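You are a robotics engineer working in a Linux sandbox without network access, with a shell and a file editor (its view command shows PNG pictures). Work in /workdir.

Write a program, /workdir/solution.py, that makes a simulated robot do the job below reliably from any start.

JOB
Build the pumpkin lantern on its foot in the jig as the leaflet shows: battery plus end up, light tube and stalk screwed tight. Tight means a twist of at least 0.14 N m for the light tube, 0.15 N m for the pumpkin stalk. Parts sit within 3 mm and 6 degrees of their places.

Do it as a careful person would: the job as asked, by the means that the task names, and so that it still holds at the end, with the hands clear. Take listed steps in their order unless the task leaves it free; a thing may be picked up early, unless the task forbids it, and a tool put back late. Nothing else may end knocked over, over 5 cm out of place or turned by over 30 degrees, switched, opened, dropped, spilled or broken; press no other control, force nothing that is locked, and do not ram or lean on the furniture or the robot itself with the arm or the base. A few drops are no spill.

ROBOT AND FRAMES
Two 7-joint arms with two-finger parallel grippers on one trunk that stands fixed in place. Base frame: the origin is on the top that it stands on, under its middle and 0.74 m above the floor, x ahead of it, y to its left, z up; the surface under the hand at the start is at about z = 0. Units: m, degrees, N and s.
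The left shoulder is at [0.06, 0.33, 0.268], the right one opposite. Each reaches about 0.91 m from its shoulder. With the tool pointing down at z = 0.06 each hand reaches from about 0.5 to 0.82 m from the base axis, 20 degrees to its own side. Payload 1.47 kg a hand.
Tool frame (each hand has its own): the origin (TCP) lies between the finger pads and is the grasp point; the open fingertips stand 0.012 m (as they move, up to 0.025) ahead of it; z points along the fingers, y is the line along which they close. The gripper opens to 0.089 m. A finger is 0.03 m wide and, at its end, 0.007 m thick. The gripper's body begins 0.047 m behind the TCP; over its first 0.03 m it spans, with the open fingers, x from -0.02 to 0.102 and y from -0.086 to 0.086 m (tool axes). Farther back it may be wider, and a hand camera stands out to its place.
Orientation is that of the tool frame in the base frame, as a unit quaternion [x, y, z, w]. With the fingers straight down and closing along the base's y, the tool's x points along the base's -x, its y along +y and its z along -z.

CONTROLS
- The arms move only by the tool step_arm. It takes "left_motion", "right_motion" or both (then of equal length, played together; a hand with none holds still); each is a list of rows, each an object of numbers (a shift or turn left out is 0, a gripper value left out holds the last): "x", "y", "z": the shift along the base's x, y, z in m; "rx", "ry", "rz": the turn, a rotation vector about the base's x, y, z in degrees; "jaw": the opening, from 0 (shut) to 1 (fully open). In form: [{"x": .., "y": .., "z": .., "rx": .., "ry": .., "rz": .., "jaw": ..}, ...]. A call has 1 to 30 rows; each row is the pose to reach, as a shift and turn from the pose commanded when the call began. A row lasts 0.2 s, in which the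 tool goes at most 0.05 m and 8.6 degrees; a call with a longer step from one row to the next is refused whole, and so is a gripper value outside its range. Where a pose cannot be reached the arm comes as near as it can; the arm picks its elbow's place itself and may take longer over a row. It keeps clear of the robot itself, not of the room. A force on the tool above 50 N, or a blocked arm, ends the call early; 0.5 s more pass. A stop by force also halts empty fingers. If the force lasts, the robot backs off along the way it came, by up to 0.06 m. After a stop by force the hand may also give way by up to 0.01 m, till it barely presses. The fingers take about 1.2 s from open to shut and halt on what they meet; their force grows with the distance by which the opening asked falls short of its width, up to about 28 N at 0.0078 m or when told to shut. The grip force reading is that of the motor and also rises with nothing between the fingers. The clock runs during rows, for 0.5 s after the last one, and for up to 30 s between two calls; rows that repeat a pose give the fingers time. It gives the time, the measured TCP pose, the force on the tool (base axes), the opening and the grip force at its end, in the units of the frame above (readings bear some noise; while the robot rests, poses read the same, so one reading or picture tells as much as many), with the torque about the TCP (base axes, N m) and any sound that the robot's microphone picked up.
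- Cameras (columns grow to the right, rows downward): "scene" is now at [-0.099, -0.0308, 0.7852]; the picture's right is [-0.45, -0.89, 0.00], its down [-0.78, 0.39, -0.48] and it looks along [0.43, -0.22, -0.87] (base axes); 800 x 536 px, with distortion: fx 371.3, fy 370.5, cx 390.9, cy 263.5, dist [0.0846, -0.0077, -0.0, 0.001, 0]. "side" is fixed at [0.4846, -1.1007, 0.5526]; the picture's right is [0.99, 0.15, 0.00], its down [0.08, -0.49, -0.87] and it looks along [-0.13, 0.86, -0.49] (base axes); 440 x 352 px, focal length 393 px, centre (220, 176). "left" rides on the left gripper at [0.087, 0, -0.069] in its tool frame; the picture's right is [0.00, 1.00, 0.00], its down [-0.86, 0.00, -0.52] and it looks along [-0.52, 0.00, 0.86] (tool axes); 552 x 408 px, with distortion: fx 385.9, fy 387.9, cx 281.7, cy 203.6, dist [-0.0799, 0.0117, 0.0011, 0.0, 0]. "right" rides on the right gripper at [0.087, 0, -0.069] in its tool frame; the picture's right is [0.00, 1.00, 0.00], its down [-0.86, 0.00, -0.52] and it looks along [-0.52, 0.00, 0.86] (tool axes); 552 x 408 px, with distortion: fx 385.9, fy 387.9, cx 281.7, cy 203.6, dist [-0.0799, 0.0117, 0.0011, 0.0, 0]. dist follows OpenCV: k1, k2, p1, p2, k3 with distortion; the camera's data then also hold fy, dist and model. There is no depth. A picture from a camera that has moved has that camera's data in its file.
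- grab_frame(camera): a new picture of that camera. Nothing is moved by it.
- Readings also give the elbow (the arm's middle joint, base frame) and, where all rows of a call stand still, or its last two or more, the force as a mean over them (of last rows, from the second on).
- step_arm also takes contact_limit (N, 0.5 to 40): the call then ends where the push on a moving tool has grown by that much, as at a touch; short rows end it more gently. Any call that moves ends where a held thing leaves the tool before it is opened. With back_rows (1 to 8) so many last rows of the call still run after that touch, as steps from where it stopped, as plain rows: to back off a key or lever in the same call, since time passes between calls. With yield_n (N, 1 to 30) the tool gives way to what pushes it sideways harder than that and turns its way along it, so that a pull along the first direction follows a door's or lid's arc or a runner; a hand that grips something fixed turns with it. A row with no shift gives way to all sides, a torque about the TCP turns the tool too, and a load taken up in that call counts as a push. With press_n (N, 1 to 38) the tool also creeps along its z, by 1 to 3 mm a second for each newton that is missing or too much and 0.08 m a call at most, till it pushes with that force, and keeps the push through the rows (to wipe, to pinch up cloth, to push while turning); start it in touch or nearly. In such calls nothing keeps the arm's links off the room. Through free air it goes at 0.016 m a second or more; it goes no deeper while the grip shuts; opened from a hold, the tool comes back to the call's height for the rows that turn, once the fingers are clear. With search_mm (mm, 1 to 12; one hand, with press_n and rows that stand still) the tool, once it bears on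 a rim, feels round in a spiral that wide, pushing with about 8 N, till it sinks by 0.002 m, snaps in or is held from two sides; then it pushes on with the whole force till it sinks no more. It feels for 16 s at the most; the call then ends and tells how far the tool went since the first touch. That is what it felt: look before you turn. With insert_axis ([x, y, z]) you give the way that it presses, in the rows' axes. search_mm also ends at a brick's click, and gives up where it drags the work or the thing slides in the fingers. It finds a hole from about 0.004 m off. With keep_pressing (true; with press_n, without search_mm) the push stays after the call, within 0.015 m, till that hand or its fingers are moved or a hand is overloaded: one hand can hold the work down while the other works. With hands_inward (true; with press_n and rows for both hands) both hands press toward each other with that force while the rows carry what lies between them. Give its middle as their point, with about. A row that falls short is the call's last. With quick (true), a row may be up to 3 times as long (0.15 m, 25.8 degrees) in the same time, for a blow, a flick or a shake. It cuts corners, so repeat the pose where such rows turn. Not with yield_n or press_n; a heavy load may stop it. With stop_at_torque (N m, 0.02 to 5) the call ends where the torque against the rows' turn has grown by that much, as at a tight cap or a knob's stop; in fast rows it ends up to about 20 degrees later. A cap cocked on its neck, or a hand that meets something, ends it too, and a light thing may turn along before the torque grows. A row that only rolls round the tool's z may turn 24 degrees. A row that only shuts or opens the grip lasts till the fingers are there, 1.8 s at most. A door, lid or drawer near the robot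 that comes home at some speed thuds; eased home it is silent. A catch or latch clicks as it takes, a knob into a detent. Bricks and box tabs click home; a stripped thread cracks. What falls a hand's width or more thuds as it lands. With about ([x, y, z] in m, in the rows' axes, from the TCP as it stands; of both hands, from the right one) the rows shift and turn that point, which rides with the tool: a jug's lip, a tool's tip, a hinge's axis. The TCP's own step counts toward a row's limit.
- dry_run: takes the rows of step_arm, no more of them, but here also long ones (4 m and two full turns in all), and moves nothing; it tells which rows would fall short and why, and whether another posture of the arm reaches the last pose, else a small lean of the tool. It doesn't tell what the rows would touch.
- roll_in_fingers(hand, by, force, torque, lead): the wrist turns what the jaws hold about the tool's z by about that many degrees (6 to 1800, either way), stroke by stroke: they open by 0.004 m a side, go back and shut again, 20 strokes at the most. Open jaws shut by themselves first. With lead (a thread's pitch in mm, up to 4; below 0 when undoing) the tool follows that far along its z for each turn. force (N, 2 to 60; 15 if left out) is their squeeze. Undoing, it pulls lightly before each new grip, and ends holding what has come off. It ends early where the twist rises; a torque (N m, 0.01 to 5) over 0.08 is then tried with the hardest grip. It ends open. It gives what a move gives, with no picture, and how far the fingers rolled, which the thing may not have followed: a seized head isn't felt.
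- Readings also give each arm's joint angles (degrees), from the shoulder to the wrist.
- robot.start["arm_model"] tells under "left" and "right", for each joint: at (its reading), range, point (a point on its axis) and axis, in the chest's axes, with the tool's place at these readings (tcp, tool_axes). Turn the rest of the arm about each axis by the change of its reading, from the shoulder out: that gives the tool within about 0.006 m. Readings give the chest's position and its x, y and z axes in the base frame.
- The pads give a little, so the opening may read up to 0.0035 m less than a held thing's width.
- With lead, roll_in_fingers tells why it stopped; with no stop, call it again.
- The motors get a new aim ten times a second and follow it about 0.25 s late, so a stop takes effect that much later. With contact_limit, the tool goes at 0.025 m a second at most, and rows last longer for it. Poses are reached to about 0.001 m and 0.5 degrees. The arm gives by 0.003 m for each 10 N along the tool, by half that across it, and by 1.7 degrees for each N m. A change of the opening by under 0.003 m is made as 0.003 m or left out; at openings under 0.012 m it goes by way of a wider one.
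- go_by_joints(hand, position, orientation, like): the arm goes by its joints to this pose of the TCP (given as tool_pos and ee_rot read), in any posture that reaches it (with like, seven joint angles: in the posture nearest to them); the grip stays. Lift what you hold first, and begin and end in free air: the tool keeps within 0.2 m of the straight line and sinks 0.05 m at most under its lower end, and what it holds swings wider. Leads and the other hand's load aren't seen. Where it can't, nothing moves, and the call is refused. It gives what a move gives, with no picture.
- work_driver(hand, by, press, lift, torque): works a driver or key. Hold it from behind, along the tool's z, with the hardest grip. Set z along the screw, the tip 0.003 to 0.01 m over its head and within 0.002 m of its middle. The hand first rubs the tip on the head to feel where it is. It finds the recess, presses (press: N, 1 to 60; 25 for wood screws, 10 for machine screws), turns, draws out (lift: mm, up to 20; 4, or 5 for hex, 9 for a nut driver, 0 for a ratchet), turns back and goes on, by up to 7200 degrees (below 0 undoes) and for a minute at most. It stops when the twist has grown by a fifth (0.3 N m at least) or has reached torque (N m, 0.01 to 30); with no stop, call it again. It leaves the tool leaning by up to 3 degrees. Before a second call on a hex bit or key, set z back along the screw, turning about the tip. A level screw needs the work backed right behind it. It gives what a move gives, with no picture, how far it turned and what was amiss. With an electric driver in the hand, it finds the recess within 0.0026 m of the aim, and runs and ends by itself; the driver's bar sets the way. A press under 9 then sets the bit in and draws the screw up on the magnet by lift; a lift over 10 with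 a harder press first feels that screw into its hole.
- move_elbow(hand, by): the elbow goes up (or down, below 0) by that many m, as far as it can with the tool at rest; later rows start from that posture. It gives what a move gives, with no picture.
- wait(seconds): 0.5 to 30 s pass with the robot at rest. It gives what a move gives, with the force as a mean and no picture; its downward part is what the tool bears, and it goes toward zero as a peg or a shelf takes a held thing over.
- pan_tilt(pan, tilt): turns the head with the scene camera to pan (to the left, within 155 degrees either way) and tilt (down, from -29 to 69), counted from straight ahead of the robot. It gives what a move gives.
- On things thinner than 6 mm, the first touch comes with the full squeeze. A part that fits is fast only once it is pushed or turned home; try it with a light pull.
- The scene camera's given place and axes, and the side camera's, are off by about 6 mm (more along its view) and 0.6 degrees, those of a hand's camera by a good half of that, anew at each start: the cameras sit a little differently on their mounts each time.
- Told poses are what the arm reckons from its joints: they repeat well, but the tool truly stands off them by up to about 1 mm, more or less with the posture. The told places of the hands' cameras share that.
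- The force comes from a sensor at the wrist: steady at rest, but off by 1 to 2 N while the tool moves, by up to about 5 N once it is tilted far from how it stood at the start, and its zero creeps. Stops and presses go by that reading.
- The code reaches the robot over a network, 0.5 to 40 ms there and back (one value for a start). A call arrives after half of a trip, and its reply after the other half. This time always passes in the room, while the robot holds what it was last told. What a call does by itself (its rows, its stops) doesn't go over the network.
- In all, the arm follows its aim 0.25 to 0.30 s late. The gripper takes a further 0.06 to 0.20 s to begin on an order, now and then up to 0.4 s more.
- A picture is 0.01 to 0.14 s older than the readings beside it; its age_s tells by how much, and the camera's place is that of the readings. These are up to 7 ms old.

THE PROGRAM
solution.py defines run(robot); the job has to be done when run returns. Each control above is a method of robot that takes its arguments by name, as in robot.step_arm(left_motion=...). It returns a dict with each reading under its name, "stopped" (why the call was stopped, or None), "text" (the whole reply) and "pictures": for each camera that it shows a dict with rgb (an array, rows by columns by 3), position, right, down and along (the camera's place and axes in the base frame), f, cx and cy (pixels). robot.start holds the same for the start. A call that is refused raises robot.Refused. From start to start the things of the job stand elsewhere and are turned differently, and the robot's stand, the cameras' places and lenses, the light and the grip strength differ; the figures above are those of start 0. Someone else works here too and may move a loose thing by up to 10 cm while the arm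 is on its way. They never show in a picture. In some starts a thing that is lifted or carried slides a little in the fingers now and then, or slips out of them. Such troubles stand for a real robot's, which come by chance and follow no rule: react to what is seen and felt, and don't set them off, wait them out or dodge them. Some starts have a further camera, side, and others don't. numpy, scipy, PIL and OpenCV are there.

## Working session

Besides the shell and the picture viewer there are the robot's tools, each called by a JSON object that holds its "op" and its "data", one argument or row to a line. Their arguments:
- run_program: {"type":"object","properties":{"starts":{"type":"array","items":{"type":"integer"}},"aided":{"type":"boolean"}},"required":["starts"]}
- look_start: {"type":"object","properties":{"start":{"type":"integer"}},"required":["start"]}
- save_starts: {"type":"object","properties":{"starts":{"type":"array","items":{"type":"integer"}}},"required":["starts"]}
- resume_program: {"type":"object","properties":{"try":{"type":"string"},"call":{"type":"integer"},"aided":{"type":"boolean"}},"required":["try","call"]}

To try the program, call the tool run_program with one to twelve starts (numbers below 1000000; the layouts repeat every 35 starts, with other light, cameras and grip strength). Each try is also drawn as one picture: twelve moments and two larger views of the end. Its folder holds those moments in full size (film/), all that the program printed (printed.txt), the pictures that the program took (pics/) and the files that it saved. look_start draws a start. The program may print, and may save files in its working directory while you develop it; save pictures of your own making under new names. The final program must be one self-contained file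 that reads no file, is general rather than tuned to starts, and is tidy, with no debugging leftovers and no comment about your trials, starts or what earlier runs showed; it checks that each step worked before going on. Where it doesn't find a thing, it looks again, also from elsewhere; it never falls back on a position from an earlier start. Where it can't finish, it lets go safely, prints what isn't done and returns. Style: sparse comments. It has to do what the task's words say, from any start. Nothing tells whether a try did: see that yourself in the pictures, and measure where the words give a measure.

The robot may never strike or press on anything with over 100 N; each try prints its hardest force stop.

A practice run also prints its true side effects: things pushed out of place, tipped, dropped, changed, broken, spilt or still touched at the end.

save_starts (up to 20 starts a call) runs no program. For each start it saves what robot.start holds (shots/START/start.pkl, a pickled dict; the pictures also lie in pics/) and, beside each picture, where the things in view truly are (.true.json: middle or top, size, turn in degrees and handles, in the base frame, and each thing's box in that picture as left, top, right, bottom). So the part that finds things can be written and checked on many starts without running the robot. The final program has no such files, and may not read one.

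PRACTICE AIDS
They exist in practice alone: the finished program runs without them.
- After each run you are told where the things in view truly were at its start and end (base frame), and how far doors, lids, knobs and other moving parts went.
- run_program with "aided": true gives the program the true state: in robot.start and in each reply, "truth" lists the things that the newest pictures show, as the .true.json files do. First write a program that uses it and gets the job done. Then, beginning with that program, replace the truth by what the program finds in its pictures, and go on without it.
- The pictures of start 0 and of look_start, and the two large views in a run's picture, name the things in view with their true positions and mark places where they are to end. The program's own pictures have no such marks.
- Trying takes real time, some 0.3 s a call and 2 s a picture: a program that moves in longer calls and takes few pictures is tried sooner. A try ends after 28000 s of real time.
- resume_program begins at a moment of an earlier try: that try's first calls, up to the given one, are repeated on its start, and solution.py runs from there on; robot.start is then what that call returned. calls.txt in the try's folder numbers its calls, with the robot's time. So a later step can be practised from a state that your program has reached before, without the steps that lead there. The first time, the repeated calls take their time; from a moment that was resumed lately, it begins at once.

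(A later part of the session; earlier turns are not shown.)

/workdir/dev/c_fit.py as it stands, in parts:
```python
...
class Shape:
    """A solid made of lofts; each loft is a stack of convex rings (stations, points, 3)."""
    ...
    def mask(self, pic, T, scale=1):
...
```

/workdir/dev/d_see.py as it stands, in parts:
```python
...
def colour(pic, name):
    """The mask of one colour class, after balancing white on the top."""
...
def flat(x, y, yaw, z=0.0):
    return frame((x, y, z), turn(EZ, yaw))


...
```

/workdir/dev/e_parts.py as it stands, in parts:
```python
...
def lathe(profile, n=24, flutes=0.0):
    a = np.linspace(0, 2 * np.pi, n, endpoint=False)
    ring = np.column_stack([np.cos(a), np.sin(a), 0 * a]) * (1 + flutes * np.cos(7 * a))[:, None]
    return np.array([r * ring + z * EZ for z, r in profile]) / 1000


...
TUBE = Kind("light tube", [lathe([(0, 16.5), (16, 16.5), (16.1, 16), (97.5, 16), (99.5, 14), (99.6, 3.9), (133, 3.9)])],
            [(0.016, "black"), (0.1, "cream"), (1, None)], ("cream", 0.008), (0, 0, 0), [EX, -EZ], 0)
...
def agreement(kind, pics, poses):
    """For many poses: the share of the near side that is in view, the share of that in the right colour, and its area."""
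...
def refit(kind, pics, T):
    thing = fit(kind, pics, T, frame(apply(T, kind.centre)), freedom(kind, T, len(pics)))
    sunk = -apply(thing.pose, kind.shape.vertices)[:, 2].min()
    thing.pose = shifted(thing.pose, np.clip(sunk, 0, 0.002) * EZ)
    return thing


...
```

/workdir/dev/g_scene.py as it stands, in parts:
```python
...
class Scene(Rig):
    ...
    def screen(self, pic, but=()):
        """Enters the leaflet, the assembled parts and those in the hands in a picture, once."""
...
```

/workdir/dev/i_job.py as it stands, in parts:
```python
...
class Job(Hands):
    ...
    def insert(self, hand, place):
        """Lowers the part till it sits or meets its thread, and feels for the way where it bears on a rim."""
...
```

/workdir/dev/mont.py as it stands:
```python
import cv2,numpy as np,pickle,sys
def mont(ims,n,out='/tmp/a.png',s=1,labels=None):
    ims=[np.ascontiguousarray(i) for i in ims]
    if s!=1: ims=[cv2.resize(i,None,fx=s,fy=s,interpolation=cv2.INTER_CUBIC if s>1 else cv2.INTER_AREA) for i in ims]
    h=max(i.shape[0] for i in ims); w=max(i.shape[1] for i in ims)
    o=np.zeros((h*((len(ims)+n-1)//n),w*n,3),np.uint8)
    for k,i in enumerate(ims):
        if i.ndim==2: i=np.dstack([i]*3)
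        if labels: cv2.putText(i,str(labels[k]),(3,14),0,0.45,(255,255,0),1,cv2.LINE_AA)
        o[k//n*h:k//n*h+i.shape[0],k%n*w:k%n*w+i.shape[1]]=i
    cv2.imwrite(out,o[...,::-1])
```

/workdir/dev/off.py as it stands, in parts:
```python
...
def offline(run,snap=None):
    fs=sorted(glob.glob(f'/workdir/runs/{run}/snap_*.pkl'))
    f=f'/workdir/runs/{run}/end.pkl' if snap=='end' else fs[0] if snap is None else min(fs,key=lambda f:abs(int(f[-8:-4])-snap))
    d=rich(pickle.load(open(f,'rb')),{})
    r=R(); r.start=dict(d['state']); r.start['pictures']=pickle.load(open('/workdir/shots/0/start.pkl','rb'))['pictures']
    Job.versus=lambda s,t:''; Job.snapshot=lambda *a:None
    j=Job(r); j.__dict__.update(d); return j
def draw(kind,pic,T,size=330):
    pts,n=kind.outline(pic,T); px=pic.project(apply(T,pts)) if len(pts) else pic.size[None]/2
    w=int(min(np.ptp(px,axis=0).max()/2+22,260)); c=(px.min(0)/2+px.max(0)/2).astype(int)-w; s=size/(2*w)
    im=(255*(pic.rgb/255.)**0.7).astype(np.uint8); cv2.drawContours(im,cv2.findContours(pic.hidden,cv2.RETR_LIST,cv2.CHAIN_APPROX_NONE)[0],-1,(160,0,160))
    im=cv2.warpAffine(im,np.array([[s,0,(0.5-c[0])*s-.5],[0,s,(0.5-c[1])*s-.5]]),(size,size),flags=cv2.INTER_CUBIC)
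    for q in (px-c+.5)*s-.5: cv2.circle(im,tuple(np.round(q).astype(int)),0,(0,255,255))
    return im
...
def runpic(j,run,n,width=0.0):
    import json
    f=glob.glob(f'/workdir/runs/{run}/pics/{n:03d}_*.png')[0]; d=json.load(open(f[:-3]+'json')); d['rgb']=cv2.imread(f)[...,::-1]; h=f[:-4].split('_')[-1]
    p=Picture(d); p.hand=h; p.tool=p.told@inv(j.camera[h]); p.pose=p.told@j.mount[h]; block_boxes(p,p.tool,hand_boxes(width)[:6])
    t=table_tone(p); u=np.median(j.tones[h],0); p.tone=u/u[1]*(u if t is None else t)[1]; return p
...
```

```bash
cd /workdir/dev; cut -c1-230 ../runs/048_start51/log.txt | grep -v "forces\|tighten" | sed -n 12,40p; cat > /tmp/t1.py <<'E'
import sys; sys.path.insert(0,'/workdir/dev')
from off import *
run='048_start51'
fs=sorted(glob.glob(f'/workdir/runs/{run}/pics/*.png')); ims=[]
print(len(fs))
mont([cv2.resize(cv2.imread(f)[...,::-1],None,fx=.6,fy=.6) for f in fs[20:40]],4,labels=[os.path.basename(f) for f in fs[20:40]])
E
python3 /tmp/t1.py; cut -c1-200 ../runs/048_start69/log.txt | grep -v "forces\|tighten\|] grip" | grep -B3 -A14 "=== add \['crown" | head -40
```

```text
[108] review [('battery', 0.71)]
[108] === add ['light tube'] 10
[121] pick light tube left q0.74 d1.2 a0.3 tilt30 w0.032 False [0.17 0.2  0.02] [ 6.42 15.  ] | err [-1.28 -0.09  0.75] tilt 90/90
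[125] grip left 0.0328 27.8
[130] refused left [ 10. -19.  -3. 151.   6.  32.  14.] [-20.  24.   0. 150.  32. -55.  -4.]
[143] held light tube left ['l', 'r'] q0.87 s0.42 [0.03 0.12 0.19] [-0.06 -0.03 -1.12] | err [-0.65 -0.54 -1.82] tilt 1/1
[161] TROUBLE add the light tube is not where it was | pick:1777 < fetch:2103 < add:2411
[161] === add ['light tube'] 9
[202] look_for light tube [0.37 0.19 0.06] 3 []
[216] look_for light tube [0.29 0.7  0.01] 3 []
[228] look_for light tube [0.34 0.74 0.01] 3 []
[233] look_for light tube [0.53 0.62 0.01] 1 [(array([0.49, 0.63, 0.05]), np.float64(0.79))]
[237] TROUBLE add the light tube is not where it was | pick:1777 < fetch:2103 < add:2411
[237] === add ['light tube'] 9
[257] posture [-54.  50. 138. 107.  11. 125. -82.] [  4.  92. 154. 107. -11. 124. -20.]
[285] TROUBLE add the light tube is not where it was | pick:1777 < fetch:2103 < add:2411
[285] === add ['light tube'] 9
[310] TROUBLE add the light tube is not where it was | pick:1777 < fetch:2103 < add:2411
[310] === add ['light tube'] 9
[332] TROUBLE add the light tube is not where it was | pick:1777 < fetch:2103 < add:2411
[332] === add ['light tube'] 9
[356] TROUBLE add the light tube is not where it was | pick:1777 < fetch:2103 < add:2411
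[356] === add ['light tube'] 9
[378] TROUBLE add the light tube is not where it was | pick:1777 < fetch:2103 < add:2411
[378] === add ['light tube'] 9
[424] TROUBLE add the light tube is not where it was | pick:1777 < fetch:2103 < add:2411
[424] === add ['light tube'] 9
[453] TROUBLE add the light tube is not where it was | pick:1777 < fetch:2103 < add:2411
[453] === add ['light tube'] 9
137
[740] down right [-0.34  0.94 -0.6 ] F [-0.6  0.7  0.7] M [ 0.02 -0.16 -0.03] 0.0121 True []
[746] yaws [(' leaf', 23.0), (' tube', 134.0), (' foot', -46.0)] -47.0
[746] review [('lobe', 0.75), ('lobe', 0.91), ('lobe', 0.72), ('lobe', 0.93), ('battery', 1.0), ('lobe', 0.73), ('lobe', 0.74)]
[746] === add ['crown'] 3
[758] pick crown left q0.87 d0.3 a0.0 tilt0 w0.026 True [ 0.03 -0.18  0.01] [15. 15.] | err [ 0.39 -0.61  0.23] tilt 0/0
[764] TROUBLE add the crown cannot be brought to its place | hover:2160 < bring:2165 < add:2414
[764] === add ['crown'] 2
[764] TROUBLE add the crown cannot be brought to its place | hover:2160 < bring:2165 < add:2414
[764] === add ['crown'] 2
[764] TROUBLE add the crown cannot be brought to its place | hover:2160 < bring:2165 < add:2414
[764] === add ['crown'] 2
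[773] held crown left ['l'] q0.88 s0.76 [-0.02  0.06  0.22] [-0.23 -0.25 -0.27] | err [ 0.13  0.48 -0.1 ] tilt 1/0
[785] held crown left ['l', 'r'] q0.88 s0.70 [0.05 0.07 0.25] [-0.3  -0.22 -0.22] | err [ 0.14  0.48 -0.03] tilt 1/0
[807] pick crown left q0.91 d0.1 a0.0 tilt0 w0.026 True [0.33 0.02 0.01] [11.72 15.  ] | err [0.81 0.88 0.26] tilt 0/0
[816] held crown left ['l'] q0.88 s0.75 [-0.35 -0.66  0.76] [-0.24 -0.22  0.32] | err [ 1.04  0.14 -0.9 ] tilt 0/0
[822] down left [ 1.03  0.31 -0.9 ] F [0.1 0.3 1.2] M [0.03 0.07 0.  ] 0.0236 True []
[830] yaws [(' leaf', 23.0), (' tube', 134.0), (' foot', -46.0)] -46.9
[830] review [('lobe', 0.97), ('lobe', 1.0), ('lobe', 0.98), ('lobe', 1.0), ('lobe', 0.88), ('battery', 1.0), ('lobe', 0.89), ('crown', 0.99)]
[830] === add ['leaf'] 2
[843] pick leaf right q0.88 d0.4 a0.2 tilt0 w0.022 True [ 0.71 -0.15  0.  ] [ 3.7 15. ] | err [-0.28  0.19  0.  ] tilt 0/0
[853] held leaf right ['r'] q0.88 s0.88 [ 0.09 -0.6   1.02] [0.16 0.36 0.09] | err [ 1.    0.51 -0.98] tilt 0/0
[858] down right [-0.3   0.82 -1.38] F [-0.3 -0.3  1.3] M [-0.08 -0.09 -0.02] 0.0217 True []
[863] leaf q0.88 s1.00 yaw 28.8 [-1.01  0.49 -2.1 ] {'crown': -21.0, ' leaf': -18.0, ' tube': 134.0, 'stalk': 93.0, ' foot': -46.0} -47.0
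[866] yaws [(' leaf', -18.0), (' tube', 134.0), (' foot', -46.0)] -47.0
[866] review [('crown', 0.97), ('lobe', 0.91), ('lobe', 0.95), ('lobe', 0.95), ('lobe', 1.0), ('lobe', 0.98), ('battery', 1.0), ('lobe', 1.0), ('leaf', 0.91)]
```

View /tmp/a.png

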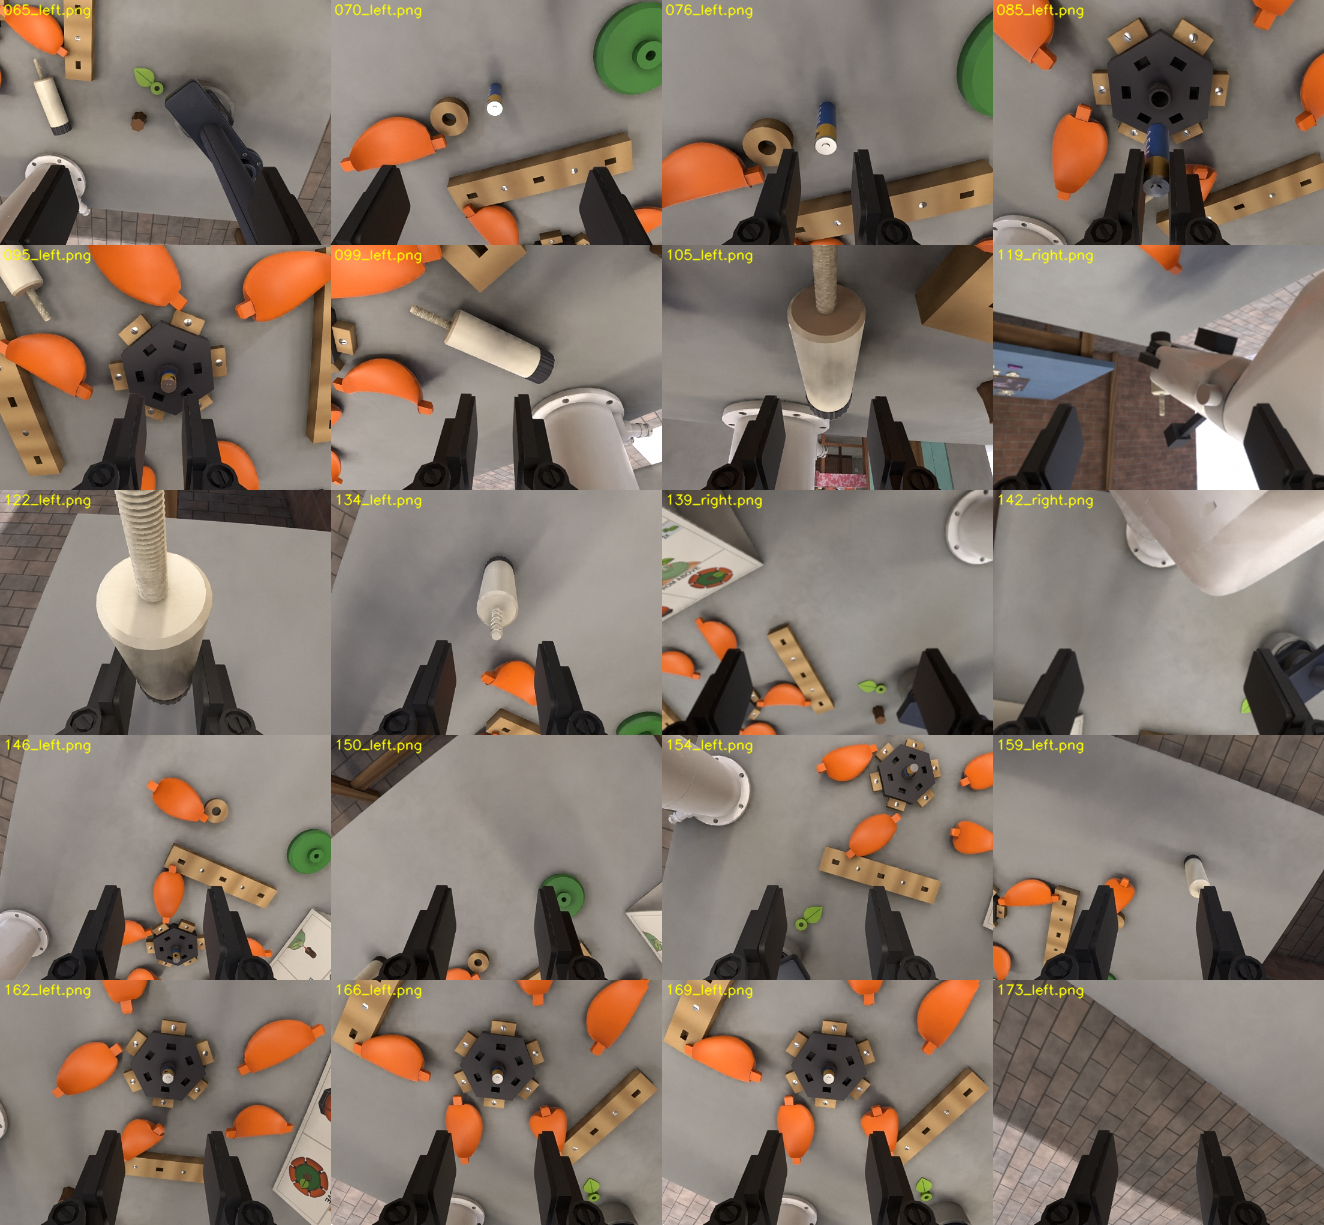

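```bash
cd /workdir/dev; cat > /tmp/t1.py <<'E'
import sys; sys.path.insert(0,'/workdir/dev')
from off import *
np.set_printoptions(precision=2,suppress=True)
run='048_start51'; j=offline(run,161)
T=flat(0.494,0.633,0); ims=[]
ns=[int(os.path.basename(f)[:3]) for f in sorted(glob.glob(f'/workdir/runs/{run}/pics/*left.png'))]
k=0
for n in ns:
    if n<130: continue
    p=runpic(j,run,n,0.044)
    if agreement(TUBE,[p],[T])[0][0]<0.6: continue
    j.screen(p); t=refit(TUBE,[p],T); colour(p,'cream'); h,s,v=p.cache['hsv']
    body=Shape([lathe([(20,14),(95,14)])]).mask(p,T)>0
    print(n,'tone',p.tone,f'q{t.quality:.2f}',np.array(agreement(TUBE,[p],[T])).ravel(),'h',np.percentile(h[body],[10,50,90]),'s',np.percentile(s[body],[10,50,90]),'v',np.percentile(v[body],[10,50,90]))
    ims.append(draw(TUBE,p,t.pose,220)); q=copy.copy(p); q.rgb=np.dstack([colour(p,'cream')*255,colour(p,'black')*255,0*h]).astype(np.uint8); ims.append(draw(TUBE,q,t.pose,220))
    k+=1
    if k>11: break
mont(ims,6)
E
python3 /tmp/t1.py
```

```text
134 tone [155.55 146.5  137.82] q0.26 [1.   0.26 0.13] h [ 44.    48.69 176.74] s [0.02 0.05 0.08] v [1.12 1.22 1.31]
159 tone [150.77 142.   133.59] q0.46 [0.93 0.42 0.14] h [ 43.11  73.25 227.19] s [0.02 0.05 0.1 ] v [0.34 1.14 1.48]
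193 tone [162.45 153.   143.93] q0.72 [0.97 0.62 0.14] h [37.47 45.1  67.63] s [0.03 0.06 0.16] v [0.82 1.08 1.23]
196 tone [158.21 149.   140.17] q0.22 [1.   0.15 0.13] h [ 44.44  51.79 204.25] s [0.01 0.04 0.07] v [1.06 1.2  1.28]
222 tone [139.09 131.   123.24] q0.93 [1.   0.86 0.1 ] h [39.65 46.94 53.05] s [0.05 0.08 0.14] v [1.06 1.48 1.62]
225 tone [163.52 154.   144.87] q0.29 [1.   0.21 0.13] h [ 44.54 104.31 207.13] s [0.01 0.04 0.06] v [1.06 1.22 1.31]
242 tone [144.4  136.   127.94] q0.93 [1.   0.86 0.1 ] h [39.8  46.85 53.74] s [0.05 0.08 0.14] v [1.07 1.47 1.63]
245 tone [148.65 140.   131.7 ] q0.30 [1.   0.23 0.13] h [ 44.23 133.75 207.71] s [0.01 0.04 0.06] v [1.07 1.23 1.34]
259 tone [155.02 146.   137.35] q0.90 [1.   0.84 0.1 ] h [40.72 47.07 53.68] s [0.05 0.07 0.14] v [1.07 1.48 1.61]
262 tone [142.28 134.   126.06] q0.13 [1.   0.13 0.13] h [ 44.22  72.36 205.82] s [0.01 0.04 0.06] v [1.08 1.22 1.3 ]
277 tone [153.96 145.   136.41] q0.87 [1.   0.84 0.1 ] h [39.47 47.08 54.23] s [0.05 0.07 0.14] v [1.05 1.47 1.61]
281 tone [150.77 142.   133.59] q0.26 [1.   0.22 0.13] h [ 41.59  63.46 207.69] s [0.01 0.04 0.06] v [1.06 1.19 1.31]
```

View /tmp/a.png

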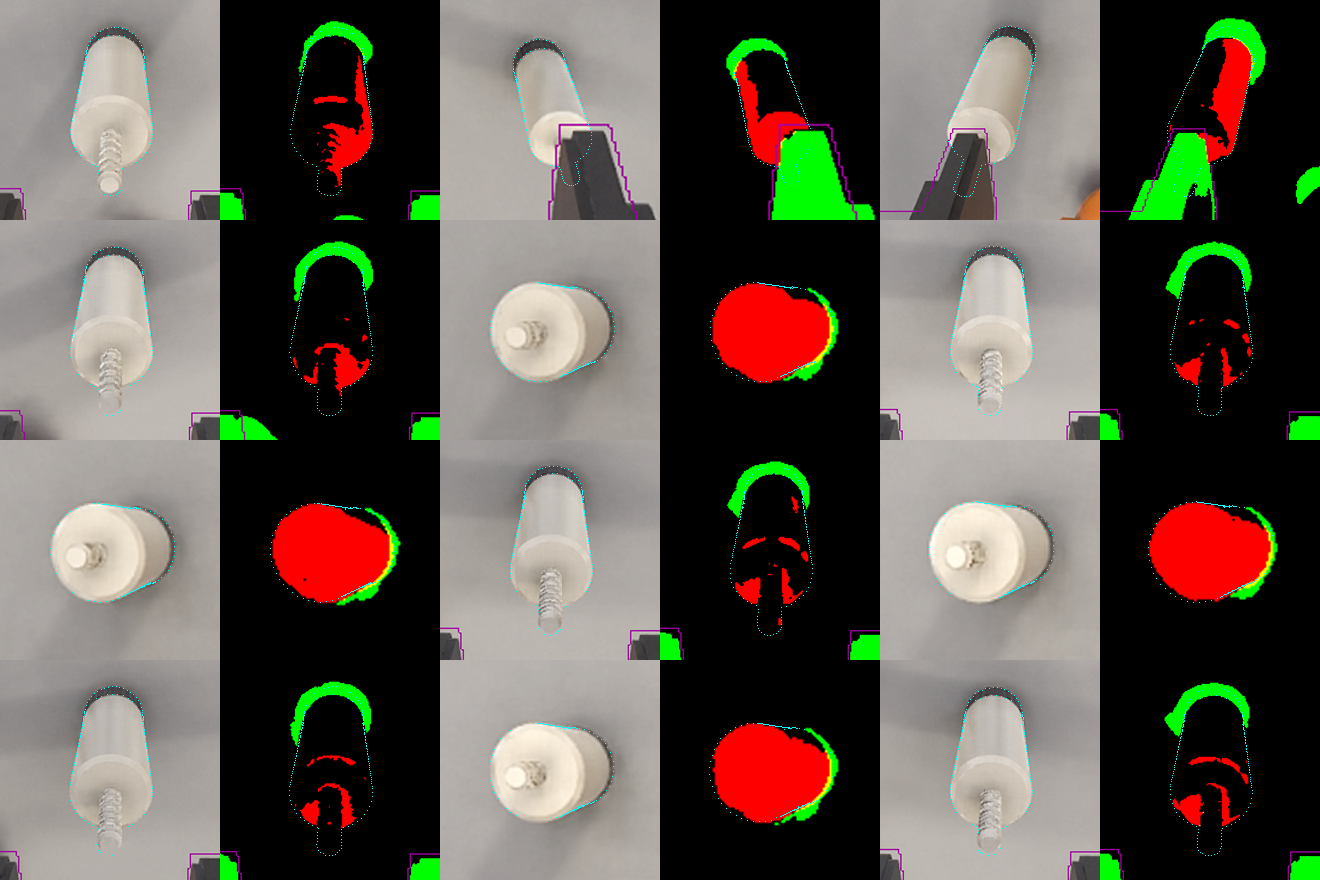

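```bash
cd /workdir/dev; wc -l *.py; cat d_see.py
```

```text
   134 a_geom.py
   276 b_arm.py
    16 build.py
   122 c_fit.py
   222 d_see.py
     9 data.py
    55 dbg_tail.py
     9 devkit.py
    32 drive.py
   305 e_parts.py
     9 ed.py
    20 ex.py
   188 f_rig.py
    50 fit_fingers.py
    58 fit_lobe.py
    61 fit_parts.py
    44 fit_rest.py
   315 g_scene.py
   563 h_hands.py
   355 i_job.py
     5 last.py
    11 mont.py
    51 off.py
    46 stress.py
    14 t_cal.py
    57 t_chain.py
    32 t_col.py
    28 t_cover.py
    20 t_det.py
    18 t_dim.py
    19 t_fp.py
    13 t_ik.py
    17 t_kin.py
    19 t_lf.py
    19 t_ov.py
    27 t_ov2.py
    15 t_plan.py
    12 t_scene.py
     6 truth.py
    15 v_dist.py
     8 v_last.py
    17 v_log.py
    14 v_miss.py
    10 v_parts.py
    14 v_post.py
    11 v_tmp.py
    13 v_tmp2.py
    46 world.py
  3420 total
from c_fit import *
#<<<


# ---------------------------------------------------------------- colours

def pixel_grid(pic, step):
    return np.stack(np.meshgrid(*[np.arange(step // 2, n, step) for n in pic.size]), -1).reshape(-1, 2)


def table_tone(pic):
    """The colour of the bare top in this picture, or None if too little of it shows."""
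    grid = pixel_grid(pic, 8)
    c = cv2.blur(pic.rgb, (5, 5))[grid[:, 1], grid[:, 0]] + 1.0
    x, y, _ = pic.on_plane(grid, 0).T
    grey = ((x > 0) & (x < 0.8) & (abs(y) < 0.6) & (c.min(1) > 0.72 * c.max(1)) & (c[:, 1] > 50) & (c.max(1) < 215)
            & (pic.hidden[grid[:, 1], grid[:, 0]] == 0))
    return np.median(c[grey] / c[grey, 1:2], 0) * np.median(c[grey, 1]) if grey.sum() > 150 else None


def closed(mask, size):
    return cv2.morphologyEx(mask.astype(np.uint8), cv2.MORPH_CLOSE, cv2.getStructuringElement(cv2.MORPH_ELLIPSE, (size, size)))


def colour(pic, name):
    """The mask of one colour class, after balancing white on the top."""
    if "hsv" not in pic.cache:
        smooth = (cv2.GaussianBlur(pic.rgb.astype(np.float32), (0, 0), 0.8) + 1) / pic.tone.astype(np.float32)
        pic.cache["hsv"] = cv2.split(cv2.cvtColor(smooth, cv2.COLOR_RGB2HSV))
    if name not in pic.cache:
        h, s, v = pic.cache["hsv"]
        rules = {
            "orange": lambda: (h > 6) & (h < 29) & ((s > 0.64) & (v > 0.5) | (s > 0.45) & (v > 1.25)),
            "brown": lambda: (h > 12) & (h < 30.5) & (s > np.where(v < 0.45, 0.19, 0.3)) & (s < 0.68) & (v < 1.15),
            "wood": lambda: (h > 30.5) & (h < 44) & (s > 0.27) & (s < 0.62) & (v > 0.75),
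            "lime": lambda: (h > 68) & (h < 99) & (s > np.where(v < 0.27, 0.38, 0.2)),
            "green": lambda: (h > 99) & (h < 140) & (s > 0.22),
            "cream": lambda: (s < 0.25) & (v > 1.36) | (v > 0.48) & (s > 0.065) & (s < 0.33) & (h > 22) & (h < 65),
            "blue": lambda: closed((h > 205) & (h < 255) & (s > 0.2) & (v > 0.22), 9),
            "gold": lambda: closed((h > 26) & (h < 52) & (s > 0.3), 7),
            "black": lambda: (s < 0.3) & (v < 0.68)}
        pic.cache[name] = rules[name]().astype(np.float32)
    return pic.cache[name]


def light(pic):
    """The picture in linear light, where a blurred edge stays in its place."""
    if "light" not in pic.cache:
        pic.cache["light"] = (((pic.rgb + 1.0) / pic.tone) ** 2.2).astype(np.float32)
    return pic.cache["light"]


def hull_mask(pic, points):
    local = apply(inv(pic.pose), points)
    ahead = local[:, 2] > 0.35 * np.linalg.norm(local, axis=1)
    mask = np.zeros(pic.size[::-1], np.uint8)
    if ahead.sum() > 2:
        cv2.fillConvexPoly(mask, cv2.convexHull(np.round(pic.lens(local[ahead])).astype(np.int32)), 1)
    return mask


def grown(mask, size):
    return cv2.dilate(mask, np.ones((size, size), np.uint8))


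def block(pic, points, mask=None):
    """Enters the hull of these points, or a mask of them, in the picture's depth."""
    where = grown(hull_mask(pic, points) if mask is None else mask, 7) > 0
    pic.depth[where] = np.minimum(pic.depth[where], np.linalg.norm(points - pic.pose[:3, 3], axis=1).min())


def block_boxes(pic, T, boxes):
    eye = apply(inv(T), pic.pose[:3, 3])
    for lo, hi in boxes:
        y, x = np.nonzero(hull_mask(pic, apply(T, box_points(lo, hi, 0.015)))[::2, ::2])
        if len(x):
            rays = pic.rays(np.column_stack([2 * x, 2 * y])) @ T[:3, :3] + 1e-9
            depth = np.full(pic.depth.shape, FAR, np.float32)
            depth[2 * y, 2 * x] = np.minimum((lo - eye) / rays, (hi - eye) / rays).max(1)
            pic.depth = np.minimum(pic.depth, cv2.erode(depth, np.ones((5, 5), np.uint8)))


# ---------------------------------------------------------------- leaflet and foot

BOARD = np.array([[-0.21, -0.096, 0.002], [0.21, -0.096, 0.002], [0.21, 0.056, 0.264], [-0.21, 0.056, 0.264]])
FOOT_TOP, FOOT_FLAT, SLOT_RADIUS = 0.018, 0.046, 0.031
# Edges of a fully open finger as its own camera sees them, in the tool frame.
FINGER_EDGES = np.array([[[10, 44.5, 11.8], [-10, 44.5, 11.8]], [[-15.05, 44.5, 6], [-15.05, 44.5, -8]],
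                         [[15.3, 51.66, 8.5], [15.3, 51.66, -2]], [[15.3, 46.8, 10.9], [15.3, 50, 10.9]]]) / 1000
MOUNT_PLAY = np.repeat([0.004, 0.006], 3)


def flat(x, y, yaw, z=0.0):
    return frame((x, y, z), turn(EZ, yaw))


def along_edges(corners, n):
    """Points along a closed polygon, and the direction of the edge at each."""
    step = np.roll(corners, -1, 0) - corners
    share = (np.arange(n)[:, None, None] + 0.5) / n
    return (corners + share * step).reshape(-1, 3), np.tile(unit(step), (n, 1))


def leaflet_points():
    share = np.linspace(0, 1, 24)[:, None, None]
    front = np.linspace(BOARD[0], BOARD[1], 32) + share * (BOARD[3] - BOARD[0])
    back = np.linspace(BOARD[3], BOARD[2], 16) + share[::2] * [0, 0.04, -0.264]
    return np.vstack([front.reshape(-1, 3), back.reshape(-1, 3), box_points([-0.21, -0.096, 0], [0.21, 0.096, 0], 0.02)])


def find_leaflet(pic, near=None):
    """The pose of the leaflet, whose rim is brighter than what lies round it, and that contrast."""
    bright = np.log(cv2.GaussianBlur((pic.rgb / pic.tone).min(2).astype(np.float32), (0, 0), 1.2) + 0.05)
    bright[pic.hidden > 0] = np.nan
    bright = cv2.copyMakeBorder(bright[1:-1, 1:-1], 1, 1, 1, 1, cv2.BORDER_CONSTANT, value=np.nan)
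    rim, along = along_edges(BOARD, 12)
    inward = np.cross(unit(np.cross(BOARD[1] - BOARD[0], BOARD[3] - BOARD[0])), along)
    best, span = (np.array([0.55, 0, -90.0]), [0.36, 0.52, 66]) if near is None else (near, [0.12, 0.12, 18])
    for step, spin in ((0.02, 6), (0.006, 2), (0.002, 0.5)):
        xy = np.stack(np.meshgrid(*[c + np.arange(-s, s + 1e-6, step) for c, s in zip(best[:2], span)], [0]), -1)
        xy, found = xy.reshape(-1, 1, 3), []
        for yaw in best[2] + np.arange(-span[2], span[2] + 1e-6, spin):
            a, b = (sample(bright, pic.project(xy + (rim + s * (0.7 * step + 0.003) * inward) @ turn(EZ, yaw).T))
                    for s in (1, -1))
            score = np.nansum(np.clip(a - np.maximum(b, 0.05), -0.1, 0.25), 1) / len(rim)
            found.append((score.max(), *xy[score.argmax(), 0, :2], yaw))
        contrast, *best = max(found)
        span = [1.5 * step, 1.5 * step, 1.5 * spin]
    return np.array(best), contrast


def top_view(pic, image, centre, reach, step, z):
    ticks = np.arange(-reach, reach + step / 2, step)
    points = np.stack(np.meshgrid(centre[0] + ticks, centre[1] + ticks, [z]), -1)[:, :, 0]
    px = pic.project(points)
    return sample(image * (pic.hidden == 0), px) * pic.inside(px), points


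def find_foot(pic, centre, reach):
    """A first pose of the foot, a dark disc within six wooden blocks, and how well it matches."""
    step = 0.002
    dark, points = top_view(pic, colour(pic, "black"), centre, reach + 0.07, step, 0.016)
    wood = top_view(pic, colour(pic, "wood"), centre, reach + 0.07, step, 0.016)[0]
    x, y = np.meshgrid(*[np.arange(-35, 36) * step] * 2)
    disc = (np.hypot(x, y) < 0.044).astype(np.float32)
    dark = cv2.filter2D(dark, -1, disc / disc.sum())
    found = []
    for yaw in np.arange(0, 60, 3.0):
        a = np.radians(wrap(np.degrees(np.arctan2(y, x)) - yaw, 60))
        blocks = ((abs(np.hypot(x, y) * np.cos(a) - 0.054) < 0.007) & (abs(np.hypot(x, y) * np.sin(a)) < 0.015))
        score = dark * cv2.filter2D(wood, -1, (blocks / blocks.sum()).astype(np.float32))
        found.append((score.max(), *points.reshape(-1, 3)[score.argmax(), :2], yaw))
    score, *best = max(found)
    return flat(*best), score


def foot_edges(pic, T):
    """Points on the foot's rim and slots, with normals that point from light to dark."""
    corners = np.array([heading(30 + 60 * k) for k in range(6)]) * FOOT_FLAT / np.cos(np.pi / 6) + FOOT_TOP * EZ
    points, along = along_edges(corners, 14)
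    inward = np.cross(EZ, along)
    sheer = (inward * unit(apply(inv(T), pic.pose[:3, 3]) - points)).sum(1) > -0.01
    parts = [(points[sheer], along[sheer])]
    slot = np.array([[1, -1, 0], [1, 1, 0], [-1, 1, 0], [-1, -1, 0]]) * [0.0043, 0.0063, 0] + [SLOT_RADIUS, 0, FOOT_TOP]
    parts += [along_edges(slot @ turn(EZ, 60 * k).T, 3) for k in range(6)]
    points, along = (np.vstack(p) for p in zip(*parts))
    px, normal = edge_normals(pic, T, points, along)
    normal *= np.sign(((pic.project(apply(T, points + 1e-3 * np.cross(EZ, along))) - px) * normal).sum(1))[:, None]
    keep = pic.inside(px, 6) & (sample(pic.hidden, px) == 0)
    return points[keep], px[keep], normal[keep]


def fit_fingers(pics):
    """A first correction of the camera's mount, and the fingers' outline as (points, normals, pixels)."""
    pic, image = pics[0], np.max([light(p)[..., 1] for p in pics], 0)
    a, b = np.vstack([FINGER_EDGES, FINGER_EDGES * [1, -1, 1]]).transpose(1, 0, 2)
    points, along = np.linspace(a, b, 40).reshape(-1, 3), np.tile(b - a, (40, 1))
    px, normal = edge_normals(pic, pic.tool, points, along)
    middle = np.sign(points[:, 1:2]) * [0, 0.047, 0] + [0.003, 0, -0.003]
    normal *= np.sign(((pic.project(apply(pic.tool, middle)) - px) * normal).sum(1))[:, None]
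    local, ticks = apply(inv(pic.told) @ pic.tool, points), np.arange(-0.012, 0.012, 0.0007)
    bright, found = np.log(cv2.GaussianBlur(image, (0, 0), 1) + 0.03), []
    for z in np.arange(-0.018, 0.019, 0.002):
        shifts = np.stack(np.meshgrid(ticks, ticks, [z]), -1).reshape(-1, 1, 3)
        px = pic.lens(local[::3] - shifts)
        score = np.clip(sample(bright, px - 2 * normal[::3]) - sample(bright, px + 2 * normal[::3]), -0.3, 0.8).mean(1)
        found.append((score.max(), *shifts[score.argmax(), 0]))
    d = np.r_[max(found)[1:], 0, 0, 0]
    for reach in (4, 2, 1.5):
        px = pic.lens(apply(inv(twist(d)), local))
        at = px + find_edges(image ** 0.7, px, normal, reach)[0][:, None] * normal
        d = d + solve(lambda x: ((pic.lens(apply(inv(twist(d + x)), local)) - at) * normal).sum(1), MOUNT_PLAY, d, reach / 3)[0]
    return twist(d), (points, normal, at)


def fit_foot(pics, T, calibrate=False):
    """Refines the foot's pose and, if asked, finds the correction of the camera's mount. Also gives the share that fits."""
    mount, fingers = fit_fingers(pics) if calibrate else (inv(pics[0].told) @ pics[0].pose, None)
    sigma = np.r_[0.02, 0.02, 2e-4, 1e-3, 1e-3, 0.1, MOUNT_PLAY * (1 if calibrate else 1e-5)]
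    for reach in (12, 10, 8) * calibrate + (6, 4, 2.5, 1.5, 1.5):
        seen = []
        for pic in pics:
            pic.pose = pic.told @ mount
            points, px, normal = foot_edges(pic, T)
            if len(points):
                offset, strength = find_edges(light(pic)[..., 1] ** 0.7, px, normal, reach)
                seen.append((pic, *[v[strength > 0.012] for v in (points, normal, px + offset[:, None] * normal)]))
        count = sum(len(s[1]) for s in seen)
        if count < 20:
            return T, mount, 0.0

        def residuals(x):
            marks = [(T @ twist(x[:6]), *s) for s in seen] + ([(pics[0].tool, pics[0], *fingers)] if calibrate else [])
            return np.concatenate([((pic.lens(apply(inv(pic.pose @ twist(x[6:])) @ pose, points)) - at) * normal).sum(1)
                                   for pose, pic, points, normal, at in marks])

        lean = rotvec(turn(EZ, -bearing(T[:3, 0])) @ T[:3, :3])
        drift = np.r_[mount[:3, 3], rotvec(mount[:3, :3])] * calibrate
        x, left = solve(residuals, sigma, np.r_[0, 0, T[2, 3], lean[:2], 0, drift], max(0.35, reach / 3))
        T, mount = T @ twist(x[:6]), mount @ twist(x[6:])
    if calibrate: log("fingers", np.median(abs(left[count:])), np.mean(abs(left[count:]) < 0.8))  # DBG
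    return T, mount, np.mean(abs(left[:count]) < 0.8)
```

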